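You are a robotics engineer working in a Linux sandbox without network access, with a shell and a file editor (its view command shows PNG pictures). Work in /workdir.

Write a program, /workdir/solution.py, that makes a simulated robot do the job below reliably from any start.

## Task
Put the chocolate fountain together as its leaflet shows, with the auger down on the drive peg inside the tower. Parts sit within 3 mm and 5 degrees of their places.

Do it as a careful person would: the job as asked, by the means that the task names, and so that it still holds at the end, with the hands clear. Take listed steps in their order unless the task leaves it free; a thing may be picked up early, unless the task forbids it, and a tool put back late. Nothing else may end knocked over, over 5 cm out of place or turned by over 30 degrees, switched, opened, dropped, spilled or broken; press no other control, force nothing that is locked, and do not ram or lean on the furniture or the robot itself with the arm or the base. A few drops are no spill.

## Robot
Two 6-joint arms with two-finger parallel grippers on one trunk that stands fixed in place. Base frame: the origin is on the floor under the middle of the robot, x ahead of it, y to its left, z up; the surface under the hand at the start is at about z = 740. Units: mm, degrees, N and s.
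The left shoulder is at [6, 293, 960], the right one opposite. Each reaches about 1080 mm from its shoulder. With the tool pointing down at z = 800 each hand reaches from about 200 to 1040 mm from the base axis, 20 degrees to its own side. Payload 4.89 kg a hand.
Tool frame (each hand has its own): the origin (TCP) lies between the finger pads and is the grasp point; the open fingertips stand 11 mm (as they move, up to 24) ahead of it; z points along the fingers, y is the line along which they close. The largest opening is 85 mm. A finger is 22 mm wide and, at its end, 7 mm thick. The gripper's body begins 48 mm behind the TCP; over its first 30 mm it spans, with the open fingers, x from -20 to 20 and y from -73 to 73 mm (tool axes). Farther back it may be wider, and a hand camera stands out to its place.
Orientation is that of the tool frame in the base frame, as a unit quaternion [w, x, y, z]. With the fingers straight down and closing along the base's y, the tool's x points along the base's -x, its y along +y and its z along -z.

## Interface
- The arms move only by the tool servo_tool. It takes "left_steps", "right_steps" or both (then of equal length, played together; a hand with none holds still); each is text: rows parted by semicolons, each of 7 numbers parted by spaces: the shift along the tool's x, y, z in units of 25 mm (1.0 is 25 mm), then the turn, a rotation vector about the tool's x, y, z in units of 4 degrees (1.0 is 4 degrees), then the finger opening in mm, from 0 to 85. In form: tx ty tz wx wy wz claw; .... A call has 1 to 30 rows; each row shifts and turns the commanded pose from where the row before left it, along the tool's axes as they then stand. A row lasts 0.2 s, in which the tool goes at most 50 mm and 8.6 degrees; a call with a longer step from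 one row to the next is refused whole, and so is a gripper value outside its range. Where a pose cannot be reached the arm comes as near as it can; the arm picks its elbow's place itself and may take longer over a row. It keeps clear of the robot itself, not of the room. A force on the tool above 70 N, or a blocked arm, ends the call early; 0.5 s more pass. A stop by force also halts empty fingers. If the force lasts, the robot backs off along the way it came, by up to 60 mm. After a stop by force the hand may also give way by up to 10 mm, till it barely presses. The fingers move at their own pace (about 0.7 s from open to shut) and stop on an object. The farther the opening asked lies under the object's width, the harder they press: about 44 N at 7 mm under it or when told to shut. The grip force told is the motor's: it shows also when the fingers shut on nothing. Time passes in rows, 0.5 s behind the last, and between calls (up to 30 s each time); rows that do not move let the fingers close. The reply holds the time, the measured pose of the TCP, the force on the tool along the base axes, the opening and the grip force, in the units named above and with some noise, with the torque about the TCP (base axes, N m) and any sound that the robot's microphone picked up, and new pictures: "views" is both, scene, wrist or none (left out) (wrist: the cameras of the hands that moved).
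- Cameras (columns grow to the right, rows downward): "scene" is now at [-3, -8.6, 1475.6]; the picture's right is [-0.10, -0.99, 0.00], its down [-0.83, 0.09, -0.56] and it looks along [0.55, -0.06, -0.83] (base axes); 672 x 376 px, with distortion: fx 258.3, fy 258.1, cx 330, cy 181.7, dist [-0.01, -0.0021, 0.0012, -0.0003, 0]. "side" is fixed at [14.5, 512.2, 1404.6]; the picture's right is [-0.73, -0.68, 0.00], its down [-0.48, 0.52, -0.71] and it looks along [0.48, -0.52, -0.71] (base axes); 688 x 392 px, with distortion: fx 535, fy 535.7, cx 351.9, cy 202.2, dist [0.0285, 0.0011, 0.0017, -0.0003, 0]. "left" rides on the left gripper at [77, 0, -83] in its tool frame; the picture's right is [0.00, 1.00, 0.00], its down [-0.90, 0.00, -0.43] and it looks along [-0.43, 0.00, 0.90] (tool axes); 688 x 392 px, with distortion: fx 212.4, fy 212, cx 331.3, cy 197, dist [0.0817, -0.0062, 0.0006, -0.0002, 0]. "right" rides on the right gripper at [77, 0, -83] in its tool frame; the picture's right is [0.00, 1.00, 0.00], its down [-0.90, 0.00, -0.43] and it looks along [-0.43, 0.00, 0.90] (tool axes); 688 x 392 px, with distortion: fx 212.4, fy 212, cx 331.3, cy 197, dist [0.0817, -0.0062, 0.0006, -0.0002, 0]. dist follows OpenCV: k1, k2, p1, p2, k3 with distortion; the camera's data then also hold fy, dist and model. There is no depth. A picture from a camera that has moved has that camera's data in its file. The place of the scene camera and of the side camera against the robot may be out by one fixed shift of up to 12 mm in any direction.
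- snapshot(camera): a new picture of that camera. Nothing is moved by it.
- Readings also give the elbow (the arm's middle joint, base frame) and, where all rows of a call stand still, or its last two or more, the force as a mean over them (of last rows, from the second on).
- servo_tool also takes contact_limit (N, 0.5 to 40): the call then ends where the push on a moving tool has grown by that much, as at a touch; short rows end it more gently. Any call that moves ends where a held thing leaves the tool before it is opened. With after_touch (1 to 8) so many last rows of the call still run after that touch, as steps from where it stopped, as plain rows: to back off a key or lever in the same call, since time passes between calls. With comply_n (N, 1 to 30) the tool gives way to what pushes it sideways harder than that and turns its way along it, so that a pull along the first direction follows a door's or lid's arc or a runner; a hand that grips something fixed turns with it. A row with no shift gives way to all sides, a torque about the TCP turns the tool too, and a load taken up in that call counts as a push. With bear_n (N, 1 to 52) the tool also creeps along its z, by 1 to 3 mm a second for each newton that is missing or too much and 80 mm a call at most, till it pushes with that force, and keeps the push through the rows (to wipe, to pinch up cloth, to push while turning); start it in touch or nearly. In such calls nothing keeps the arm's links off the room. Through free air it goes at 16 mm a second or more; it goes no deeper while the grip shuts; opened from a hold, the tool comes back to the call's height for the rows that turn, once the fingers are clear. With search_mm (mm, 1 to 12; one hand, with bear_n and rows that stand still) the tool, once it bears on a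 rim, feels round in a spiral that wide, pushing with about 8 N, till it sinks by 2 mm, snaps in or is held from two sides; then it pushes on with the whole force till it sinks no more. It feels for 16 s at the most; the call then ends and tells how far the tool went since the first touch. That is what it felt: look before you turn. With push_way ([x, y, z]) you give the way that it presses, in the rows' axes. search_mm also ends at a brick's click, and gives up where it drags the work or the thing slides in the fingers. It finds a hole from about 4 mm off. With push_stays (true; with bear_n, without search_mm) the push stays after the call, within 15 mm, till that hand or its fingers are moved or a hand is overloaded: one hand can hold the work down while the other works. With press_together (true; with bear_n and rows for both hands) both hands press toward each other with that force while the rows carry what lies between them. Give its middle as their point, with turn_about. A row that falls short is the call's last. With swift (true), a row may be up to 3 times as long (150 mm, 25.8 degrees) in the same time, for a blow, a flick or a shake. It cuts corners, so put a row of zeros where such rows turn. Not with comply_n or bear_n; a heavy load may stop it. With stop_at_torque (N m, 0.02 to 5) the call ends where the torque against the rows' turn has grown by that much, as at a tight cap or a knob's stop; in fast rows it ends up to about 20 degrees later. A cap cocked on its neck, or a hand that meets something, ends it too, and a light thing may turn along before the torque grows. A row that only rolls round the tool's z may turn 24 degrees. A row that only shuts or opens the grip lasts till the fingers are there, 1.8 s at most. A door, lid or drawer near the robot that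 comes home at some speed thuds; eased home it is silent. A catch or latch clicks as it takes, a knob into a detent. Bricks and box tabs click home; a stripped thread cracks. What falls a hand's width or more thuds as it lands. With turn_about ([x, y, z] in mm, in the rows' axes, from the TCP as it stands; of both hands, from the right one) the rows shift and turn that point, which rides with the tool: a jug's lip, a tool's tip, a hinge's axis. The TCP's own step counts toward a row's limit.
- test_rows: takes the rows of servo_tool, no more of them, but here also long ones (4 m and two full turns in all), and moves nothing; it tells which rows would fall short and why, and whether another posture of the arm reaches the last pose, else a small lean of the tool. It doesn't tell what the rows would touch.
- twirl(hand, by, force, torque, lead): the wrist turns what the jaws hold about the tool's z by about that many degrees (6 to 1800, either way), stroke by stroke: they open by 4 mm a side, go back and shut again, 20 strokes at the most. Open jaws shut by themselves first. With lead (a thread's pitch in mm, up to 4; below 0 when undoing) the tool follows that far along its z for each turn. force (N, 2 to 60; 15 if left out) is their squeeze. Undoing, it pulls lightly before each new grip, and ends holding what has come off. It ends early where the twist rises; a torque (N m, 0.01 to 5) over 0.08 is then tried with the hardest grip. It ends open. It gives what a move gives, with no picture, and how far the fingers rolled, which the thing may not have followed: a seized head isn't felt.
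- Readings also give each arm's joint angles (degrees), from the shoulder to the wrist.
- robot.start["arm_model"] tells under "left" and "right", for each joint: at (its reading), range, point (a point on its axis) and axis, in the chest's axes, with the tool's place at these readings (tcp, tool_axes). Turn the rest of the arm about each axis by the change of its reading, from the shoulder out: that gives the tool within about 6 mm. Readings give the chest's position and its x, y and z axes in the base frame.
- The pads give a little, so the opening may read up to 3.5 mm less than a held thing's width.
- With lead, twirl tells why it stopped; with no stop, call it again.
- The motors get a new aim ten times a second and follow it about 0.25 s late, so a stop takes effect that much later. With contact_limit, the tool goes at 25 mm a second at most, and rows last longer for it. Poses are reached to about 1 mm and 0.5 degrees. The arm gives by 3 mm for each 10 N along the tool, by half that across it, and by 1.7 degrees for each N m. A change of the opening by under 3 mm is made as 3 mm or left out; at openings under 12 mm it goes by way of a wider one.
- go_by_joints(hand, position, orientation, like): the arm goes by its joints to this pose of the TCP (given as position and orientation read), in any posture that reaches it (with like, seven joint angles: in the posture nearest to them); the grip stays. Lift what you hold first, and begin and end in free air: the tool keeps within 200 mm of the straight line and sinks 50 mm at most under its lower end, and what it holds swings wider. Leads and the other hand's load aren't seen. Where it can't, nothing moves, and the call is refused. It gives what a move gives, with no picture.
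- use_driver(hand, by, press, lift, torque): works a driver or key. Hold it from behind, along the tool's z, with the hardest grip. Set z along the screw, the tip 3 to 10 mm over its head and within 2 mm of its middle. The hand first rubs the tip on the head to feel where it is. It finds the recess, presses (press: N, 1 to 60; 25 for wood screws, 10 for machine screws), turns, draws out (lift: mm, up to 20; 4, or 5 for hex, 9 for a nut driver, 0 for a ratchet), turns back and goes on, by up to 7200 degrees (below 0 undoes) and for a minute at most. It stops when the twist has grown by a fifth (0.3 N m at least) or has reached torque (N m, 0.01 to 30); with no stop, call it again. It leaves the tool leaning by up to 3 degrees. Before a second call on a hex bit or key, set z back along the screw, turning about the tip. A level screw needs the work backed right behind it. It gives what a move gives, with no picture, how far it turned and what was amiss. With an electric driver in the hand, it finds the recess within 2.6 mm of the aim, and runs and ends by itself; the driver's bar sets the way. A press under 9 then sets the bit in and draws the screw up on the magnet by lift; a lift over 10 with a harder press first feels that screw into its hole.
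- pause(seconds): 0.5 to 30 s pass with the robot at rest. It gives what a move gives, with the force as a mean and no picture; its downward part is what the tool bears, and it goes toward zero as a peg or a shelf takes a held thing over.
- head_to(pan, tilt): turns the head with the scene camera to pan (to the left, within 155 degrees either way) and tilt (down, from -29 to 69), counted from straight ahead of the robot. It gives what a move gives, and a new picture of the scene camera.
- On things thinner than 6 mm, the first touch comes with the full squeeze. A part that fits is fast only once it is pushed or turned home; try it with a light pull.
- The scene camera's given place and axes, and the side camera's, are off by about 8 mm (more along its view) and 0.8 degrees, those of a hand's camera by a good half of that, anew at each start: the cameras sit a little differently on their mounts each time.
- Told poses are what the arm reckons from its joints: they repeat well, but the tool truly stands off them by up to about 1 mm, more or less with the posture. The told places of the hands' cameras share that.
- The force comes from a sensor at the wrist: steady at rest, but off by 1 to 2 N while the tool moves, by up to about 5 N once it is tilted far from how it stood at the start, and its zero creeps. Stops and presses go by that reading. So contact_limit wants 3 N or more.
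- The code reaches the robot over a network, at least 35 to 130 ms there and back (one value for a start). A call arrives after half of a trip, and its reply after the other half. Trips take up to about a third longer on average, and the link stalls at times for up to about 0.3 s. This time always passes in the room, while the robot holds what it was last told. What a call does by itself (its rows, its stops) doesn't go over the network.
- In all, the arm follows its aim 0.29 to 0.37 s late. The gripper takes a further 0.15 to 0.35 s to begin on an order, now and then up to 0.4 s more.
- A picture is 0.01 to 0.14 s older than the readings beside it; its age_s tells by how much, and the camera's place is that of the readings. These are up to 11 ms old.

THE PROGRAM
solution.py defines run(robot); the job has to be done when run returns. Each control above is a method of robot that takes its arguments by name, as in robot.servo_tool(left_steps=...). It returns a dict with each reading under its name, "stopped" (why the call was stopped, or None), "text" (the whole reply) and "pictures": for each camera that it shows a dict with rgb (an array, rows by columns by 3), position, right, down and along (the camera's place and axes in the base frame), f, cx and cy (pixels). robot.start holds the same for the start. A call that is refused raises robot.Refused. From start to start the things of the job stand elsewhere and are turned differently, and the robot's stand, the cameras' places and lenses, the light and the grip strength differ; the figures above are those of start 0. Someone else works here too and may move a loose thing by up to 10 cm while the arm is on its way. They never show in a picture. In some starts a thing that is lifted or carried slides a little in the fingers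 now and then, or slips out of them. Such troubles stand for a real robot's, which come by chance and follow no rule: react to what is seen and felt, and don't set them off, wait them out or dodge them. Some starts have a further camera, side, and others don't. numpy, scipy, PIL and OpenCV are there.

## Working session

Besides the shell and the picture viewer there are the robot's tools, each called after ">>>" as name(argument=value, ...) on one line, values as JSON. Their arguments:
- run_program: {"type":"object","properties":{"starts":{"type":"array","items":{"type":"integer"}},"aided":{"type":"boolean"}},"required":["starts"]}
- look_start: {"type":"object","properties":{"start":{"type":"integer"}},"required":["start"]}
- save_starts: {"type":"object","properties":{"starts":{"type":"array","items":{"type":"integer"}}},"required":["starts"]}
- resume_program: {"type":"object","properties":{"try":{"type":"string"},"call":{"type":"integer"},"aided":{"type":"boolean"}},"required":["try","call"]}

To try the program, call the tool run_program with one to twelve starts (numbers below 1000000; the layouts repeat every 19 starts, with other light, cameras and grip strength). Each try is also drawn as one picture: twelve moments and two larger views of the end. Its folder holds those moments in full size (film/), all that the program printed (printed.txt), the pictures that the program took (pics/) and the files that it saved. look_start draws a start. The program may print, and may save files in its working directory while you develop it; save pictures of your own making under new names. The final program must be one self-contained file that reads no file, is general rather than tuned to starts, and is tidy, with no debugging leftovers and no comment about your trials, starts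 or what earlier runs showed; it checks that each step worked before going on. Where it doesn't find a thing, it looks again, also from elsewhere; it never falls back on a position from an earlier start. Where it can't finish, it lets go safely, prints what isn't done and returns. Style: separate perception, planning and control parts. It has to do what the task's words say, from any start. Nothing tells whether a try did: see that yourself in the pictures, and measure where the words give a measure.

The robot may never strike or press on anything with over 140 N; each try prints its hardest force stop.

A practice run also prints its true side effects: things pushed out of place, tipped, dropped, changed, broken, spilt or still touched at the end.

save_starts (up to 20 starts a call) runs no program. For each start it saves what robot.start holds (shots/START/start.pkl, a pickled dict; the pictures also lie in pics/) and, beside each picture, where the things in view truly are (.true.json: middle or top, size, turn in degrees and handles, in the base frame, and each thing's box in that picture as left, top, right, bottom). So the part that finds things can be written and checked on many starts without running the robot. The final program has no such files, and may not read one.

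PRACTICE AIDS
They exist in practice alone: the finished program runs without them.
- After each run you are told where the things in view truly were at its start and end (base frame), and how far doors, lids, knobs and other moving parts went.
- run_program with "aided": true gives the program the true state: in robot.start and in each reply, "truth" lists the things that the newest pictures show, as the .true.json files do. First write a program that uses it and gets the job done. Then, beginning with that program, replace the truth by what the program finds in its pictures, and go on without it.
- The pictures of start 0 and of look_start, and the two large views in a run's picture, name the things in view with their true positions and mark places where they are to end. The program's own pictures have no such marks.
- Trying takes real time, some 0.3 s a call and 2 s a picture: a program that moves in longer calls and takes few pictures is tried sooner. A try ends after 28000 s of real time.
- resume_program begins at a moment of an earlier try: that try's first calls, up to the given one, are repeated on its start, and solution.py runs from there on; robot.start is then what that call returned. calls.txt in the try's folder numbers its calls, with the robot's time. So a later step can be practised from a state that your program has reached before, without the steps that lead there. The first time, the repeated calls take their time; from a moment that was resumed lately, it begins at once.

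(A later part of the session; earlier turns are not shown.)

View /tmp/a.png

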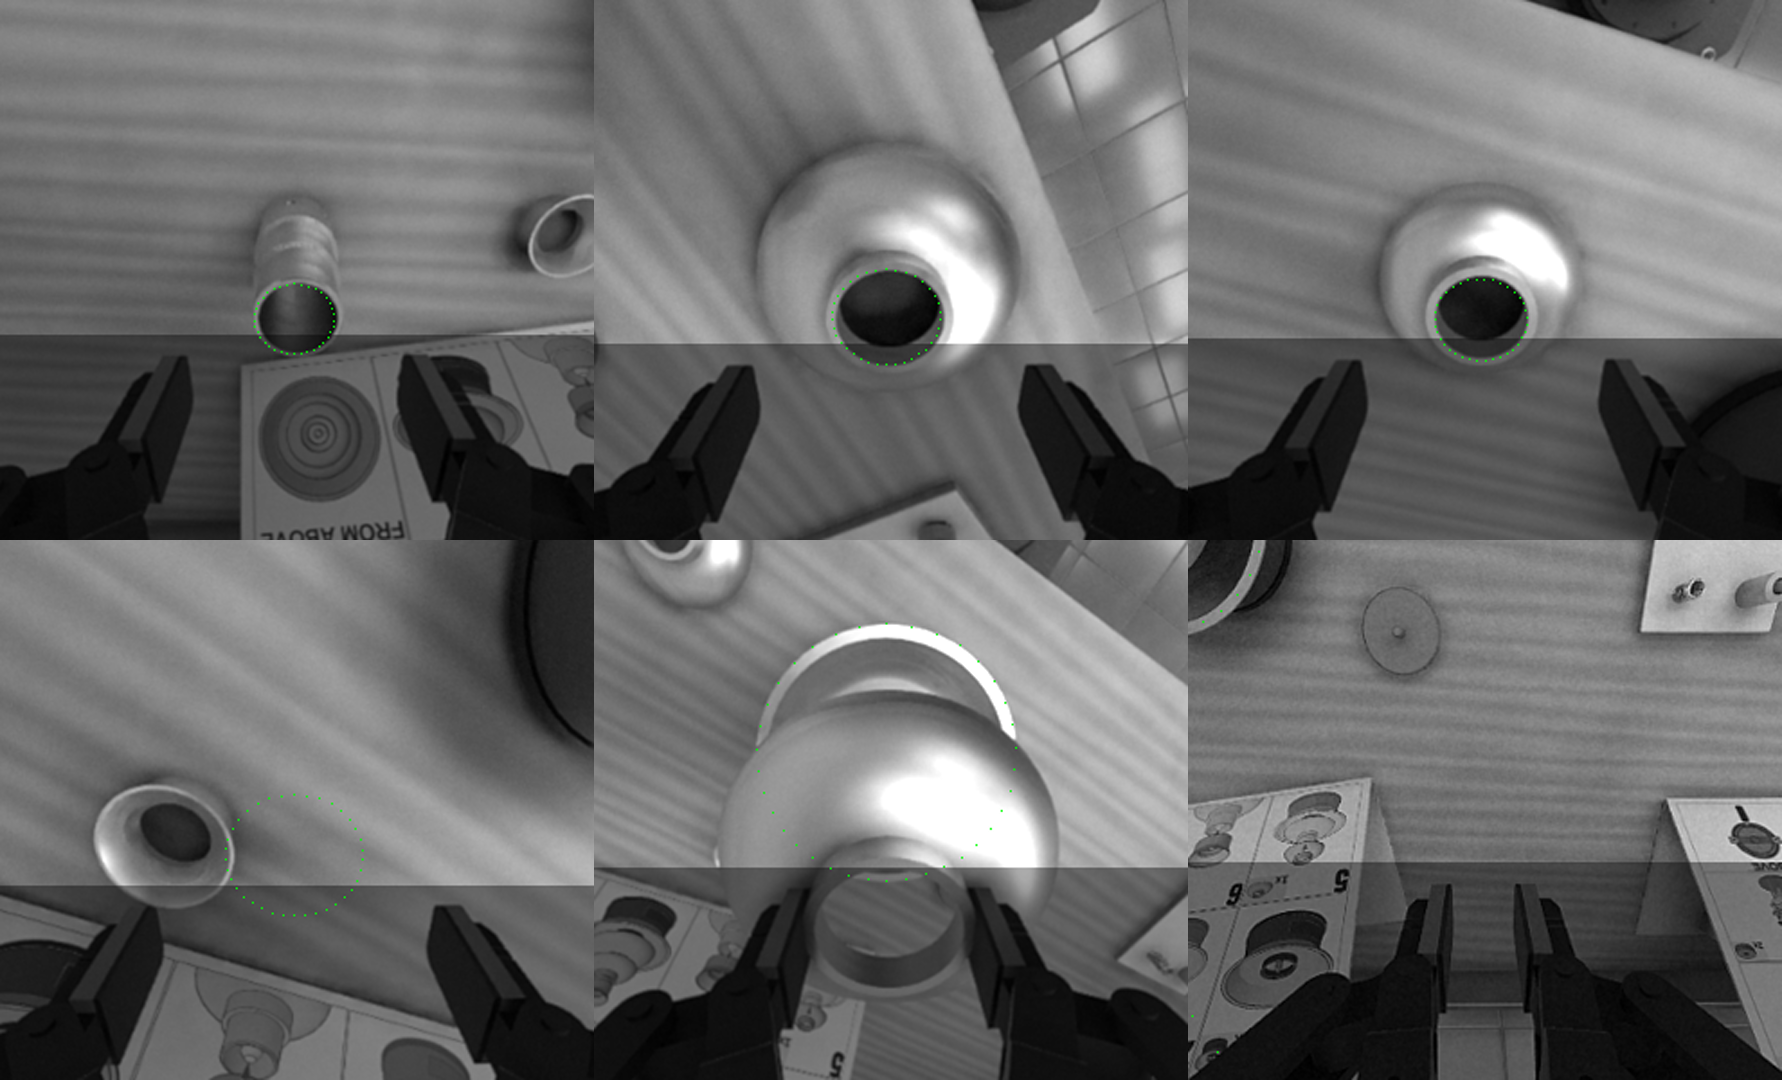

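```bash
cd /workdir && wc -l src/* && cat src/a_head.py && cat src/b_see.py
```

```text
  104 src/a_head.py
  387 src/b_see.py
  208 src/c_plan.py
  102 src/d_ctrl.py
  334 src/e_job.py
 1135 total
"""Put the chocolate fountain together: auger, tower, large tier, small tier, crown.

Lengths are in mm, angles in degrees and places in the robot's base frame.
The file has five parts: shapes, perception, planning, control and the job itself.
"""
from collections import namedtuple
from dataclasses import dataclass

import cv2
import numpy as np
from scipy import ndimage
from scipy.optimize import least_squares
from scipy.spatial.transform import Rotation

# ======================================================================================
# Shapes
# ======================================================================================

NOMINAL_TABLE = 740.0
TALLEST = 280  # the leaflets are the tallest things on the table
UP = np.array([0.0, 0.0, 1.0])
FINGERS_DOWN = np.diag([-1.0, 1.0, -1.0])
CAMERA_PLACE = np.array([77.0, 0.0, -83.0])
CAMERA_AXES = np.array([[0.0, -0.902, -0.432], [1.0, 0.0, 0.0], [0.0, -0.432, 0.902]])
CAMERA_PITCH = 25.6
WIDEST = 85.0

# A round edge of a part. `layer` names the picture layer that shows it, and `rise` is +1 if that
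# layer grows outward across the edge, -1 if it falls. `side` keeps only the arc whose outer wall
# faces the camera ("near") or only the rest ("far").
Ring = namedtuple("Ring", "radius height layer rise side", defaults=[None])


@dataclass(frozen=True)
class Part:
    """A part of the fountain. Heights count from its own foot."""
    name: str
    solids: tuple             # cylinders that enclose it: (radius, bottom, top)
    rings: tuple = ()         # sharp edges, to measure its place by
    outline: tuple = ()       # rough edges that help to tell it from other things
    seat: float = 0.0         # its foot over the table once it is in place
    grip_width: float = 0.0
    grip_depth: float = 0.0   # how far the fingertips go down past its top to take it
    top_opening: float = 0.0  # the opening at which the fingertips can rest on its top

    @property
    def height(self):
        return max(top for _, _, top in self.solids)

    @property
    def radius(self):
        return max(radius for radius, _, _ in self.solids)


BASE = Part("base", ((76, 0, 64), (86, 64, 80), (94, 80, 94)),
            rings=(Ring(94, 94, "tint", -1), Ring(30.2, 82.6, "gray", 1, "far"),
                   Ring(30.2, 68.6, "gray", 1, "near"), Ring(25.4, 68.7, "gray", -1, "far"),
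                   Ring(25.4, 80.4, "gray", -1, "near")))
BOWL = Part("bowl", BASE.solids, rings=BASE.rings[:1])  # what stays in sight of the base
AUGER = Part("auger", ((10, 0, 24), (15.5, 24, 112), (7, 112, 134)),
             seat=68, grip_width=14, grip_depth=21)
TOWER = Part("tower", ((25, 0, 55), (22, 55, 98), (18.5, 98, 136)),
             rings=(Ring(16.3, 136, "gray", 1),), outline=(Ring(18.5, 136, "tint", -1, "far"),),
             seat=68, grip_width=37.5, grip_depth=34, top_opening=24)
LARGE_TIER = Part("large tier", ((66, 0, 18), (50, 18, 30), (26.5, 30, 42)),
                  rings=(Ring(22.2, 42, "gray", 1),), outline=(Ring(60, 10, "tint", -1),),
                  seat=100, grip_width=52.5, grip_depth=13, top_opening=47)
SMALL_TIER = Part("small tier", ((50, 0, 14), (40, 14, 22), (23.2, 22, 36)),
                  rings=(Ring(19, 36, "gray", 1),), outline=(Ring(45, 8, "tint", -1),),
                  seat=146, grip_width=46, grip_depth=14, top_opening=40)
CROWN = Part("crown", ((22, 0, 15), (28, 15, 28)),
             rings=(Ring(28, 28, "tint", -1),), outline=(Ring(16, 15, "gray", 1),),
             seat=192, grip_width=54.5, grip_depth=22, top_opening=44)
FLIGHT_RADIUS, FLIGHT_START, FLIGHT_PITCH, FLIGHT_TURNS, SHAFT_RADIUS = 15.5, 24.2, 24.6, 3.5, 5.0
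LEAFLET_ORDER = (AUGER, TOWER, LARGE_TIER, SMALL_TIER, CROWN)


# Where a part is: the middle of its foot and the unit vector from its foot toward its top.
Placement = namedtuple("Placement", "foot axis", defaults=[UP])


def finger_reach(opening):
    """How far the fingertips stand ahead of the TCP: they swing forward as they shut."""
    return 11 + 0.93 * (np.sqrt(57.15 ** 2 - (opening / 2 - 4.93) ** 2) - 43.05)


def turn(axis, degrees):
    return Rotation.from_rotvec(np.radians(degrees) * np.asarray(axis, float)).as_matrix()


def heading(degrees):
    """The level unit vectors at these angles from the base's x."""
    angle = np.radians(degrees)
    return np.stack([np.cos(angle), np.sin(angle), np.zeros_like(angle)], -1)


def unit(vectors):
    return vectors / np.maximum(np.linalg.norm(vectors, axis=-1, keepdims=True), 1e-9)


def apart(a, b):
    """Distance between two places, seen from above."""
    return float(np.hypot(a[0] - b[0], a[1] - b[1]))


# ======================================================================================
# Perception
# ======================================================================================


class Grid:
    """A square of level cells; arrays over it are indexed [y, x]."""

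    def __init__(self, middle, reach, cell):
        self.cell = cell
        self.size = 2 * int(reach / cell) + 1
        self.corner = np.asarray(middle[:2], float) - cell * (self.size // 2)
        steps = cell * np.arange(self.size)
        self.x, self.y = np.float32(np.meshgrid(self.corner[0] + steps, self.corner[1] + steps))

    def distance(self, place):
        return np.hypot(self.x - place[0], self.y - place[1])

    def peaks(self, scores, count, spacing=30):
        """The highest scores that lie apart, each with its place."""
        scores, found = scores.copy(), []
        for _ in range(count):
            at = np.unravel_index(scores.argmax(), scores.shape)
            place = np.array([self.x[at], self.y[at]], float)
            found.append((float(scores[at]), place))
            scores[self.distance(place) < spacing] = -1
        return found


class View:
    """A picture freed of distortion, with its camera's pose and the layers that show things.

    "gray" is the brightness and "pale" the weakest colour. "tint" is zero on the wooden table, lit
    or shaded, and positive on white and grey things. "thing" runs from 0 on wood to 1 on whatever
    has another colour. "wood" marks what is surely bare table, "seen" what is to be used at all.
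    """

    def __init__(self, picture, tcp=None, opening=WIDEST, mount=np.zeros(6)):
        left, _, right = np.linalg.svd(np.column_stack(
            [picture["right"], picture["down"], picture["along"]]))
        self.told_axes = self.axes = left @ right
        self.place = np.array(picture["position"], float)
        self.tcp = tcp
        self.lens = np.array([[picture["f"], 0, picture["cx"]],
                              [0, picture.get("fy", picture["f"]), picture["cy"]], [0, 0, 1.0]])
        rgb = np.asarray(picture["rgb"], np.float32)
        maps = cv2.initUndistortRectifyMap(self.lens, np.array(picture.get("dist", [0.0] * 5)),
                                           None, self.lens, rgb.shape[1::-1], cv2.CV_32FC1)
        seen = np.zeros(rgb.shape[:2], np.float32)
        seen[3:-3, 3:-3] = 1
        seen = cv2.remap(seen, *maps, cv2.INTER_NEAREST)
        if tcp is not None:
            self.set_mount(mount)
            tip = CAMERA_AXES.T @ ([11, 0, finger_reach(opening)] - CAMERA_PLACE)
            seen[int(self.lens[1, 2] + self.lens[1, 1] * tip[1] / tip[2]) - 10:] = 0
        rgb = cv2.remap(rgb, *maps, cv2.INTER_CUBIC, borderMode=cv2.BORDER_REPLICATE)
        self.layers = self._split(np.maximum(rgb, 0), seen)

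    @staticmethod
    def _split(rgb, seen):
        soft = cv2.GaussianBlur(rgb, (0, 0), 0.8) + 2
        warmth = np.log(soft[..., 0] / soft[..., 2])
        lit = (seen > 0) & (soft[..., 0] > 35)
        counts, bounds = np.histogram(warmth[lit], 100, (0.1, 1.1))
        counts = ndimage.gaussian_filter1d(counts.astype(float), 3)
        modes = (counts == ndimage.maximum_filter1d(counts, 9)) & (counts >= 0.15 * counts.max())
        wood = float(bounds[np.flatnonzero(modes)[-1]])
        on_wood = lit & (np.abs(warmth - wood) < 0.06)
        level = float(np.median(soft[..., 1][on_wood])) if on_wood.any() else 128.0
        thing = np.clip(np.maximum(wood - warmth - 0.06, warmth - wood - 0.2) / 0.16, 0, 1)
        return {"seen": seen, "gray": rgb.mean(2) / level, "pale": rgb.min(2) / level,
                "tint": (rgb[..., 2] - rgb[..., 0] * float(np.exp(-wood))) * 2 / level,
                "thing": thing,
                "wood": seen * (cv2.dilate(thing, np.ones((5, 5))) < 0.5)}

    def set_mount(self, mount):
        """Correct how a hand camera sits on its hand: a shift and a turn along its own axes."""
        self.axes = self.told_axes @ Rotation.from_rotvec(np.radians(mount[3:])).as_matrix()
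        self.place = self.tcp + self.told_axes @ (CAMERA_AXES.T @ CAMERA_PLACE + mount[:3])

    def hide(self, part, foot):
        """Leave out of account what this part covers in the picture."""
        rim = heading(np.arange(0, 360, 10.0))
        points = np.concatenate([foot + (radius + 3) * rim + z * UP
                                 for radius, *ends in part.solids for z in ends])
        points = points[(points - self.place) @ self.axes[:, 2] > 20]
        if len(points) > 2:
            hull = cv2.convexHull(np.clip(self.project(points), -9999, 9999).astype(np.int32))
            cv2.fillConvexPoly(self.layers["seen"], hull, 0)

    def project(self, points):
        rays = (points - self.place) @ self.axes @ self.lens.T
        return rays[..., :2] / np.maximum(rays[..., 2:], 1e-3)

    def sample(self, layer, pixels):
        flat = np.clip(pixels.reshape(-1, pixels.shape[-2], 2), -9, 9999).astype(np.float32)
        values = cv2.remap(self.layers[layer], flat, None, cv2.INTER_LINEAR)
        return values.reshape(pixels.shape[:-1])

    def plan(self, layer, grid, z):
        """A layer as it falls on the level plane at height z."""
        to_picture = self.lens @ self.axes.T
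        u, v, depth = (np.float32(row[0]) * grid.x + np.float32(row[1]) * grid.y + np.float32(rest)
                       for row, rest in zip(to_picture, to_picture @ (z * UP - self.place)))
        ahead = depth > 30
        depth = np.maximum(depth, 30)
        return cv2.remap(self.layers[layer], u / depth, v / depth, cv2.INTER_LINEAR) * ahead

    def worth(self, grid, z):
        """How much this view has to say about each cell: near and steep sight counts most."""
        drop = max(self.place[2] - z, 1.0)
        reach = np.hypot(grid.distance(self.place), drop)
        return np.minimum(1.6 * self.lens[0, 0] / reach, 1) ** 2 * (drop / reach) ** 2


def ring_kernels(radius):
    """Correlation kernels for the x and y gradients along a circle (radius in cells)."""
    steps = np.arange(-int(radius) - 2, int(radius) + 3)
    x, y = np.meshgrid(steps, steps)
    reach = np.maximum(np.hypot(x, y), 1e-6)
    line = np.maximum(1 - np.abs(reach - radius), 0)
    line /= line.sum()
    return line, line * x / reach, line * y / reach


def ring_scores(view, part, grid, foot):
    """For each cell: how well the part's rings show if it stands there, and how much is in view."""
    total = shown = full = 0
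    for ring in part.rings + part.outline:
        z = foot + ring.height
        seen = cv2.erode((view.plan("seen", grid, z) > 0.99).astype(np.float32), np.ones((5, 5)))
        image = cv2.GaussianBlur(view.plan(ring.layer, grid, z), (0, 0), 1.0)
        gx, gy = cv2.Sobel(image, -1, 1, 0) / 8, cv2.Sobel(image, -1, 0, 1) / 8
        scale = seen / np.sqrt(gx * gx + gy * gy + 0.02 ** 2)
        line, kx, ky = ring_kernels(ring.radius / grid.cell)
        weight = 0.5 if ring.side else 1.0
        total = total + weight * ring.rise * (cv2.filter2D(gx * scale, -1, kx)
                                              + cv2.filter2D(gy * scale, -1, ky))
        shown = shown + weight * cv2.filter2D(seen, -1, line)
        full += weight
    return total / full, shown / full


def standing_auger_scores(view, grid, foot):
    """For each cell: how well a white column that stands there shows against its flanks."""
    away = unit(np.stack([grid.x - view.place[0], grid.y - view.place[1]], -1))
    rows, columns = np.indices(grid.x.shape, np.float32)
    across_x, across_y = (-away[..., 1] / grid.cell), (away[..., 0] / grid.cell)
    total, shown, cores = 0, 0, []
    heights = np.arange(12, 125, 16)
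    for height in heights:
        image = view.plan("thing", grid, foot + height)
        seen = view.plan("seen", grid, foot + height)
        flanks = [cv2.remap(image, (columns + side * across_x).astype(np.float32),
                            (rows + side * across_y).astype(np.float32), cv2.INTER_LINEAR)
                  for side in (-25, 25)]
        core = cv2.GaussianBlur(image, (0, 0), 4 / grid.cell)
        total = total + seen * (core - 0.35 * (flanks[0] + flanks[1]) - 0.3 * np.maximum(*flanks))
        shown = shown + seen
        cores.append(np.where(seen > 0.99, image, 1))
    gaps = 1 - np.mean(cores, 0)
    return total / len(heights) - gaps, shown / len(heights)


def standing_scores(views, part, grid, foot, slack=0.0):
    """The views' joint score for the part standing in each cell; slack allows for camera error."""
    total = weight = 0
    for view in views:
        if part is AUGER:
            scores, shown = standing_auger_scores(view, grid, foot)
        else:
            scores, shown = ring_scores(view, part, grid, foot)
        if slack:
            scores = ndimage.maximum_filter(scores, 2 * int(slack / grid.cell) + 1)
        worth = view.worth(grid, foot + part.height / 2)
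        total, weight = total + worth * scores, weight + worth * shown
    return total / (weight + 0.15)


def find_standing(views, part, grid, z, slack=0.0, allowed=True):
    """The best match for the part standing with its foot at height z: its score and its foot."""
    score, place = grid.peaks(standing_scores(views, part, grid, z, slack) * allowed, 1)[0]
    return score, np.append(place, z)


# A curve that may show as an edge: its points, with the direction along it and outward from it.
Curve = namedtuple("Curve", "points along outward layer rise")


def ring_curves(part, foot, camera):
    """The arcs of the part's rings, counted from its foot, that show from this camera place."""
    outward = heading(np.arange(0, 360, 5.0))
    curves = []
    for ring in part.rings:
        facing = outward @ (camera - foot) - ring.radius
        keep = {None: facing < np.inf, "near": facing > 3, "far": facing < 0}[ring.side]
        out = outward[keep]
        curves.append(Curve(ring.radius * out + ring.height * UP, np.cross(UP, out), out,
                            ring.layer, ring.rise))
    return curves


def flight_curve(phase, foot, camera):
    """What shows of the rim of a standing auger's flight, which begins at the angle `phase`."""
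    turns = np.arange(0.01, FLIGHT_TURNS, 1 / 60)
    outward = heading(phase + 360 * turns)
    keep = (outward @ (camera - foot) > FLIGHT_RADIUS + 5) | (turns > FLIGHT_TURNS - 1)
    out, heights = outward[keep], FLIGHT_START + FLIGHT_PITCH * turns[keep]
    along = unit(np.cross(UP, out) * 2 * np.pi * FLIGHT_RADIUS + FLIGHT_PITCH * UP)
    return Curve(FLIGHT_RADIUS * out + heights[:, None] * UP, along, out, "pale", -1)


def find_edges(view, curve, foot, span):
    """Look across the curve, `span` pixels either way, for its edge in the picture.

    Returns the curve's points that found one, those edges' pixels, the directions across them
    and how many points were in view.
    """
    pixels = view.project(foot + curve.points)
    inside = view.sample("seen", pixels[None])[0] > 0.99 if len(pixels) else np.zeros(0, bool)
    points, pixels = curve.points[inside], pixels[inside]
    if not len(points):
        return points, pixels, pixels, 0
    along = unit(view.project(foot + points + curve.along[inside]) - pixels)
    across = along[:, ::-1] * [1, -1]
    outward = view.project(foot + points + curve.outward[inside]) - pixels
    across *= np.sign((across * outward).sum(1))[:, None]
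    steps = np.arange(-span - 0.75, span + 0.76, 0.25)
    lines = pixels[:, None] + across[:, None] * steps[:, None]
    profile = np.mean([view.sample(curve.layer, lines + k * along[:, None])
                       for k in (-1.5, -0.5, 0.5, 1.5)], 0)
    slope = curve.rise * ndimage.gaussian_filter1d(profile, 2.5, 1, order=1, mode="nearest") * 4
    best = slope[:, 1:-1].argmax(1) + 1
    before, peak, after = (slope[np.arange(len(best)), best + k] for k in (-1, 0, 1))
    offset = steps[best] + 0.125 * (before - after) / np.minimum(before - 2 * peak + after, -1e-9)
    good = (peak > 0.02) & (peak >= before) & (peak >= after)
    return points[good], (pixels + across * offset[:, None])[good], across[good], len(points)


def fit_curves(views, curves_for, foot, spread, spans=(5, 3, 2), mount=None):
    """Shift a part (and, if one is given, the camera mount) till its curves lie on their edges.

    `spread` is how far the foot may be expected to be off along x, y and z. Returns the foot, the
    share of the points in view that lie on an edge, and the mount.
    """
    first = np.concatenate([foot, [] if mount is None else mount])
    spread = np.concatenate([spread, [] if mount is None else [5, 5, 5, 0.7, 0.7, 0.7]])
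    guess, share = first, 0.0
    for span in spans:
        found = [(view, *find_edges(view, curve, guess[:3], span))
                 for view in views for curve in curves_for(guess[:3], view.place)]

        def misses(values):
            if mount is not None:
                for view in views:
                    view.set_mount(values[3:])
            gaps = [((view.project(values[:3] + points) - pixels) * across).sum(1)
                    for view, points, pixels, across, _ in found]
            return np.concatenate(gaps + [0.5 * (values - first) / spread])

        guess = least_squares(misses, guess, loss="cauchy", f_scale=0.2 * span).x
        hits = (np.abs(misses(guess)[:-len(guess)]) < 1.0).sum()
        share = hits / max(sum(item[-1] for item in found), 40)
    return guess[:3], share, guess[3:]


def measure_standing(views, part, foot, spread=(5, 5, 3)):
    """The part's exact foot near a guess, and how much of its edges was found (0 to 1)."""
    if part is not AUGER:
        return fit_curves(views, lambda at, camera: ring_curves(part, at, camera), foot, spread)[:2]
    fits = [fit_curves(views, lambda at, camera: [flight_curve(phase, at, camera)], foot,
                       (5, 5, 8), spans=(8, 4, 2))[:2] for phase in range(0, 360, 15)]
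    return max(fits, key=lambda fit: fit[1])


def calibrate_mount(views, foot):
    """Fit a hand camera's mount and the base's foot together, from several views of the base."""
    return fit_curves(views, lambda at, camera: ring_curves(BASE, at, camera), foot, (10, 10, 3),
                      spans=(10, 6, 4, 3, 2), mount=np.zeros(6))


def side_kernels(part, bearing, cell):
    """Where a lying part surely covers the table, and a band around it that it leaves bare."""
    steps = cell * np.arange(-int(88 / cell), int(88 / cell) + 1)
    x, y = np.meshgrid(steps, steps)
    ahead = heading(bearing)
    along, across = x * ahead[0] + y * ahead[1] + part.height / 2, y * ahead[0] - x * ahead[1]

    def outside(solids):
        return np.min([np.maximum(np.abs(across) - radius, np.maximum(low - along, along - high))
                       for radius, low, high in solids], 0)

    core = [(SHAFT_RADIUS if radius == FLIGHT_RADIUS else radius, low, high)
            for radius, low, high in part.solids]
    gap = outside(part.solids)
    body = np.clip(0.5 - outside(core) / cell, 0, 1)
    band = np.clip(0.5 + gap / cell, 0, 1) * np.clip(0.5 + (7 - gap) / cell, 0, 1)
    return body / body.sum(), band / band.sum()


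def overlay(views, grid, z):
    """The views' mean "thing" layer on the plane at height z, and where any of them shows it."""
    weights = [view.plan("seen", grid, z) * view.worth(grid, z) for view in views]
    image = sum(w * view.plan("thing", grid, z) for w, view in zip(weights, views))
    known = sum(weights) > 0.02
    return np.float32(known * image / np.maximum(sum(weights), 1e-3)), np.float32(known)


def find_lying(views, part, grid, table, bearings, allowed=True):
    """The best matches for the part lying on its side, as (score, placement), best first."""
    z = table + part.radius - 1
    image, known = overlay(views, grid, z)
    maps = []
    for bearing in bearings:
        body, band = side_kernels(part, bearing, grid.cell)
        bare = cv2.filter2D(known - image, -1, band) / (cv2.filter2D(known, -1, band) + 0.1)
        maps.append(cv2.filter2D(image, -1, body) + 1.1 * bare - 1)
    found = []
    for score, middle in grid.peaks(np.max(maps, 0) * allowed, 3, spacing=60):
        column, row = np.round((middle - grid.corner) / grid.cell).astype(int)
        axis = heading(float(bearings[np.argmax([scores[row, column] for scores in maps])]))
        found.append((score, Placement(np.append(middle, z) - axis * part.height / 2, axis)))
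    return found


def table_edges(views, around, table):
    """The x of the table's front edge, and the y of its right end, where the wall stands."""
    grid = Grid(around, 900, 5)
    image, known = overlay(views, grid, table)
    pieces, _ = ndimage.label(ndimage.binary_opening((known > 0) & (image < 0.4), np.ones((5, 5))))
    top = pieces == np.bincount(pieces[grid.distance(around) < 300], minlength=2)[1:].argmax() + 1
    fronts = np.where(top, grid.x, np.inf).min(1)[np.abs(grid.y[:, 0] - around[1]) < 400]
    front = float(np.median(fronts))
    ends = np.where(top, grid.y, around[1]).min(0)[np.abs(grid.x[0] - front - 200) < 150]
    return front, float(np.median(ends)) if len(ends) else around[1]


def map_clutter(views, around, table, front, wall):
    """Columns (x, y, top) that enclose whatever stands on the table.

    A point is free where some view sees bare wood behind it.
    """
    grid = Grid(around, 640, 10)
    taken = (grid.x > front + 25) & (grid.y > wall + 25)
    heights = np.zeros(taken.shape)
    for height in range(0, TALLEST, 20):
        for view in views:
            taken &= view.plan("wood", grid, table + height) < 0.99
        heights[taken] = height + 20
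    at = heights > 0
    return np.column_stack([grid.x[at], grid.y[at], table + heights[at]])


def off_axis(points, part, placement):
    """How far points lie from a part's axis, seen from above."""
    reach = points[..., :2] - placement.foot[:2]
    along = np.clip(reach @ placement.axis[:2], 0, part.height)
    return np.linalg.norm(reach - along[..., None] * placement.axis[:2], axis=-1)


def find_parts(views, parts, base, front, wall, mistakes):
    """The placements of those parts that show on the table, the plainest first."""
    grid = Grid(base, 520, 2)
    cells = np.stack([grid.x, grid.y], -1)
    found = {BASE: Placement(base)}
    for part in sorted(parts, key=lambda part: (part is AUGER, part is CROWN, -part.radius)):
        allowed = (grid.x > front) & (grid.y > wall + 10)
        for other, placement in found.items():
            allowed &= off_axis(cells, other, placement) > other.solids[0][0] + part.radius / 2
        for other, place in mistakes:
            allowed &= (grid.distance(place) > 15) | (other is not part)
        score, foot = find_standing(views, part, grid, base[2], allowed=allowed)
        if score > 0.52:
            found[part] = Placement(foot)
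        elif part in (AUGER, TOWER):
            for view in views:
                for other, placement in found.items():
                    if placement.axis[2] > 0.9:
                        view.hide(other, placement.foot)
            score, placement = find_lying(views, part, grid, base[2], np.arange(0, 360, 7.5),
                                          allowed & (grid.x > front + 15))[0]
            if score > 0.5:
                found[part] = placement
    del found[BASE]
    return found
```

```bash
cd /workdir && cat src/c_plan.py && cat src/d_ctrl.py
```

```text
# ======================================================================================
# Planning
# ======================================================================================
# A pose is (x, y, z, yaw, lean_x, lean_y): the TCP's place; the fingers, pointing down, are turned
# by yaw about the vertical and then leaned by the rotation vector (lean_x, lean_y, 0).

ROOMY = 22.0  # the clearance kept wherever there is a choice


def pose_at(place, yaw=0.0):
    return np.array([*place, yaw, 0.0, 0.0])


def axes_of(poses):
    rows = np.radians(np.atleast_2d(poses))
    lean = Rotation.from_rotvec(np.column_stack([rows[:, 4:], np.zeros(len(rows))]))
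    axes = (lean * Rotation.from_rotvec(rows[:, 3:4] * UP)).as_matrix() @ FINGERS_DOWN
    return axes if np.ndim(poses) == 2 else axes[0]


def pose_of(place, axes):
    hinge = np.cross(-UP, axes[:, 2])
    angle = np.degrees(np.arctan2(np.linalg.norm(hinge), -axes[2, 2]))
    spin = turn(unit(hinge), -angle) @ axes @ FINGERS_DOWN
    return np.array([*place, np.degrees(np.arctan2(spin[1, 0], spin[0, 0])),
                     *(angle * unit(hinge)[:2])])


def moved(pose, shift):
    return pose + np.append(shift, np.zeros(3))


def at_height(pose, z):
    return moved(pose, (z - pose[2]) * UP)


def backed(pose, distance):
    """The pose drawn back along the fingers."""
    return moved(pose, -distance * axes_of(pose)[:, 2])


def between(start, goal, step=25.0, angle=7.0):
    change = goal - start
    count = max(np.linalg.norm(change[:3]) / step, np.linalg.norm(change[3:]) / angle)
    return np.linspace(start, goal, int(count) + 2)


def looking_at(target, distance, yaw, pitch):
    """The pose whose camera looks at the target from this far, `pitch` degrees off the vertical."""
    axes = turn(UP, yaw) @ turn([0, 1, 0], CAMERA_PITCH - pitch) @ FINGERS_DOWN
    return pose_of(target - axes @ (CAMERA_PLACE + distance * CAMERA_AXES[:, 2]), axes)


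def camera_over(place, z, yaw):
    """The upright pose, at height z, whose camera is straight over the place."""
    return pose_at(np.append(place[:2], z) + CAMERA_PLACE[0] * heading(float(yaw)), yaw)


def hand_spheres(opening):
    """Spheres (x, y, z, radius) in the tool's frame that make up the hand and its camera."""
    half, tip = opening / 2, finger_reach(opening)
    spheres = [(82, 0, -95, 22), (55, 0, -115, 12), (-45, 0, -115, 22), (0, 0, -115, 40),
               (0, 0, -155, 42), (0, 0, -200, 44)]
    for side in (-1, 1):
        spheres += [(x, side * (half + 3.5), tip - back, 3.5) for x in (-7.5, 7.5)
                    for back in (3.5, 14)]
        spheres += [(0, side * (half + 5), tip - 30, 11), (0, side * (half + 15), tip - 52, 17),
                    (0, side * (36 + 0.4 * half), tip - 78, 20), (0, side * 48, -92, 20),
                    (0, side * 18, -74, 25)]
    return np.array(spheres, float)


def part_spheres(part, placement):
    """Spheres that stand in for a part, in the frame in which its placement is given."""
    first = unit(np.cross(placement.axis, [0.31, 0.95, 0.0]) + 1e-6)
    second = np.cross(placement.axis, first)
    if part.radius < 30:
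        return np.array([[*(placement.foot + height * placement.axis), part.radius]
                         for height in np.arange(part.radius / 2, part.height, part.radius)])
    rim = heading(np.arange(0, 360, 30.0))[:, :2] @ [first, second] * (part.radius - 12)
    return np.column_stack([placement.foot + 10 * placement.axis + rim, np.full(len(rim), 15.0)])


class Arm:
    """The geometry of one arm, solved for the elbow-up posture in which it starts."""

    def __init__(self, model, chest):
        points, axes = np.array(model["point"]) + chest, np.array(model["axis"])
        wrist = points[5] + axes[5] * ((points[6] - points[5]) @ axes[5])
        self.root = points[0]
        self.offset = (wrist - self.root) @ axes[1]
        self.upper = np.linalg.norm(np.cross(points[3] - points[1], axes[1]))
        self.fore = np.linalg.norm(np.cross(points[4] - points[3], axes[1]))
        self.link = np.linalg.norm(wrist - points[5])
        self.tool = np.linalg.norm(np.array(model["tcp"]) + chest - wrist)

    def bearing(self, place):
        """The yaw that leaves the last joint in the middle of its range over this place."""
        x, y = place[0] - self.root[0], place[1] - self.root[1]
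        return np.degrees(np.arctan2(y, x) - np.arcsin(np.clip(self.offset / np.hypot(x, y), -1, 1)))

    def solve(self, poses):
        """For each pose: the degrees left to the nearest joint limit, and the links as spheres."""
        axes = axes_of(poses)
        wrist = poses[:, :3] - self.tool * axes[:, :, 2]
        ahead = heading(self.bearing(wrist.T))
        across = np.cross(UP, ahead)
        link = unit(np.cross(axes[:, :, 2], across))
        knuckle = wrist - self.link * link
        hand_joint = knuckle - self.offset * across
        out, up = ((hand_joint - self.root) * ahead).sum(1), hand_joint[:, 2] - self.root[2]
        bend = np.arccos(np.clip((out ** 2 + up ** 2 - self.upper ** 2 - self.fore ** 2)
                                 / (2 * self.upper * self.fore), -1, 1))
        rise = np.arctan2(up, out) + np.arctan2(self.fore * np.sin(bend),
                                                self.upper + self.fore * np.cos(bend))
        elbow = self.root + self.upper * (np.cos(rise)[:, None] * ahead + np.sin(rise)[:, None] * UP)
        roll = np.arccos(np.clip(-(link * axes[:, :, 0]).sum(1), -1, 1))
        sideways = np.arcsin(np.abs((axes[:, :, 2] * across).sum(1)))
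        slack = np.min([np.degrees(bend) - 20, 150 - np.degrees(bend), 165 - np.degrees(roll),
                        62 - np.degrees(sideways), out - 120], 0)
        inward = self.offset * across
        links = [(wrist, 48), (knuckle, 48), (knuckle - 35 * link, 42), (hand_joint, 45),
                 (hand_joint - 0.2 * inward, 42), (hand_joint + 0.5 * inward, 45), (elbow, 70)]
        links += [(elbow + share * (hand_joint - elbow), 48) for share in (0.2, 0.4, 0.6, 0.8)]
        links += [(self.root + inward + share * (elbow - self.root), 65)
                  for share in (0.25, 0.5, 0.75, 1)]
        return slack, np.stack([np.column_stack([at, np.full(len(at), radius)])
                                for at, radius in links], 1)

    def body(self, poses, carried):
        """The joint slack, and all spheres of the arm and of what rides on its tool."""
        slack, links = self.solve(poses)
        centres = poses[:, None, :3] + carried[:, :3] @ axes_of(poses).transpose(0, 2, 1)
        radii = np.broadcast_to(carried[:, 3:], centres.shape[:2] + (1,))
        return slack, np.concatenate([links, np.concatenate([centres, radii], 2)], 1)


class Room:
    """What an arm has to keep clear of: the table, the wall, upright cylinders and spheres."""

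    def __init__(self, table, wall, cylinders, spheres):
        self.table, self.wall = table, wall
        self.cylinders = np.asarray(cylinders, np.float32).reshape(-1, 5)  # x, y, radius, low, high
        self.spheres = np.asarray(spheres, np.float32).reshape(-1, 4)

    def clearance(self, body):
        """The least gap between the room and each set of spheres, counted up to 60 mm."""
        gaps = []
        for spheres in np.float32(body):
            x, y, z, radius = spheres.T
            gap = min(60.0, (z - radius).min() - self.table, (y - radius).min() - self.wall)
            if len(self.spheres):
                reach = np.linalg.norm(spheres[:, None, :3] - self.spheres[:, :3], axis=2)
                gap = min(gap, (reach - radius[:, None] - self.spheres[:, 3]).min() - 20)
            x, y, z, radius = spheres[z - radius < self.table + TALLEST + 60].T[:, :, None]
            if len(x) and len(self.cylinders):
                cx, cy, size, low, high = self.cylinders.T
                level = np.maximum(np.hypot(x - cx, y - cy) - size, 0)
                plumb = np.maximum(np.maximum(low - z, z - high), 0)
                gap = min(gap, (np.hypot(level, plumb) - radius).min())
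            gaps.append(gap)
        return np.array(gaps)


class Planner:
    """Judges poses and finds ways for one arm, with a given opening and load, in a given room."""

    def __init__(self, arm, room, opening=WIDEST, load=np.zeros((0, 4))):
        self.arm, self.room = arm, room
        self.hand = hand_spheres(opening)
        self.loaded = np.concatenate([self.hand, load])

    def gaps(self, poses, loaded=False):
        """The clearance at each pose; minus infinity where the arm does not reach it."""
        slack, body = self.arm.body(np.atleast_2d(poses), self.loaded if loaded else self.hand)
        gaps = np.full(len(slack), -np.inf)
        gaps[slack > 0] = self.room.clearance(body[slack > 0])
        return gaps

    def merit(self, poses):
        """The least clearance of these poses, and a merit that also prefers an easy posture."""
        poses = np.atleast_2d(poses)
        gap = self.gaps(poses).min()
        twist = np.abs(poses[:, 3] - self.arm.bearing(poses.T)).max()
        slack = self.arm.solve(poses)[0].min()
        return gap, min(gap, ROOMY + 8) + 0.2 * min(slack, 25) - 0.04 * twist

    def route(self, start, goal):
        """The corners of a clear way: straight if there is room, else up, across and down."""
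        if self.gaps(between(start, goal), loaded=True).min() >= ROOMY:
            return [goal]
        best, best_gap = None, 2.0
        heights = {start[2], goal[2], *(self.room.table + np.arange(120, 441, 20))}
        for z in sorted(heights, key=lambda z: (round(abs(z - start[2]) + abs(z - goal[2])), z)):
            first, second = at_height(start, z), at_height(goal, z)
            gap = self.gaps(between(first, second), loaded=True).min()
            for end, corner in ((start, first), (goal, second)):
                if gap > best_gap:
                    shaft = self.gaps(between(end, corner))
                    if shaft[1:].min() < min(shaft[0] - 2, ROOMY / 2) or np.isinf(shaft[-1]):
                        gap = -np.inf
            if gap > best_gap:
                best, best_gap = [first, second, goal], gap
            if gap >= ROOMY:
                break
        return best


# ======================================================================================
# Control
# ======================================================================================


class Setback(Exception):
    """A step did not work out; the job looks around again and goes on from what it sees."""


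class Hand:
    """Moves one arm, works its fingers and takes its camera's pictures."""

    def __init__(self, robot, side, readings):
        self.robot, self.side, self.readings = robot, side, readings
        self.arm = Arm(robot.start["arm_model"][side], np.array(robot.start["chest position"]))
        self.order = min(self.opening, WIDEST)
        self.mount = np.zeros(6)   # correction of the camera's place on the hand
        self.offset = np.zeros(3)  # how far this arm's readings lie off the common frame

    def read(self, name):
        return np.array(self.readings[f"{self.side}_{name}"], float)

    @property
    def opening(self):
        return float(self.read("grip_width"))

    @property
    def pose(self):
        axes = Rotation.from_quat(np.roll(self.read("orientation"), -1)).as_matrix()
        return pose_of(self.read("position") - self.offset, axes)

    def body(self):
        return self.arm.body(self.pose[None], hand_spheres(min(self.opening, WIDEST)))[1][0]

    def shoot(self, picture=None):
        """A picture, with the readings that belong to it."""
        if picture is None:
            reply = self.robot.snapshot(camera=self.side)
            self.readings.update(reply)
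            picture = reply["pictures"][self.side]
        return picture, self.read("position"), min(self.opening, WIDEST)

    def view(self, shot=None):
        picture, tcp, opening = shot or self.shoot()
        return View(picture, tcp - self.offset, opening, self.mount)

    def _play(self, poses, **options):
        """Go through the poses, one a row. Tells whether an expected stop ended it early."""
        axes = axes_of(poses)
        back = axes[:-1].transpose(0, 2, 1)
        shifts = (back @ np.diff(poses[:, :3], axis=0)[:, :, None])[:, :, 0] / 25
        turns = np.degrees(Rotation.from_matrix(back @ axes[1:]).as_rotvec()) / 4
        rows = [" ".join(f"{value:.4f}" for value in (*shift, *spin, self.order))
                for shift, spin in zip(shifts, turns)]
        for first in range(0, len(rows), 30):
            reply = self.robot.servo_tool(**{f"{self.side}_steps": "; ".join(rows[first:first + 30])},
                                          **options)
            self.readings.update(reply)
            reason = reply["stopped"]
            if reason:
                if not options or "left the tool" in reason:
                    raise Setback(reason)
                return True
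        return False

    def follow(self, corners, speed=200.0):
        """Go through the corners in free air, easing into and out of each."""
        poses = [self.pose]
        for corner in corners:
            start, change = poses[-1], corner - poses[-1]
            rows = max(np.linalg.norm(change[:3]) / (0.2 * speed),
                       np.linalg.norm(change[3:]) / min(7.5, speed / 20))
            if rows > 0.01:
                count = int(np.ceil(rows)) + 2
                pace = np.minimum(np.minimum(np.arange(1, count + 1), np.arange(count, 0, -1)), 3)
                pace = pace if pace.sum() >= 3 * rows else np.ones(count)
                poses += list(start + np.outer(np.cumsum(pace) / pace.sum(), change))
        if len(poses) > 1:
            self._play(np.array(poses))
        if np.linalg.norm(self.pose[:3] - corners[-1][:3]) > 8:
            raise Setback(f"the {self.side} arm fell short")

    def settle(self, goal):
        """Take out what is left of the error after a move."""
        for _ in range(3):
            error = np.abs(self.pose - goal)
            if error[:3].max() < 0.35 and error[3:].max() < 0.2:
                break
            self._play(np.array([self.pose, goal, goal]))

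    def feel(self, goal, force=5.0, step=5.0):
        """Go straight toward the goal until something is touched; tells whether it was."""
        return self._play(between(self.pose, goal, step), contact_limit=force)

    def grip(self, opening):
        self.order = float(opening)
        self._play(np.array([self.pose] * 4))

    def stand_still(self, rows=3, **options):
        return self._play(np.array([self.pose] * (rows + 1)), **options)
```

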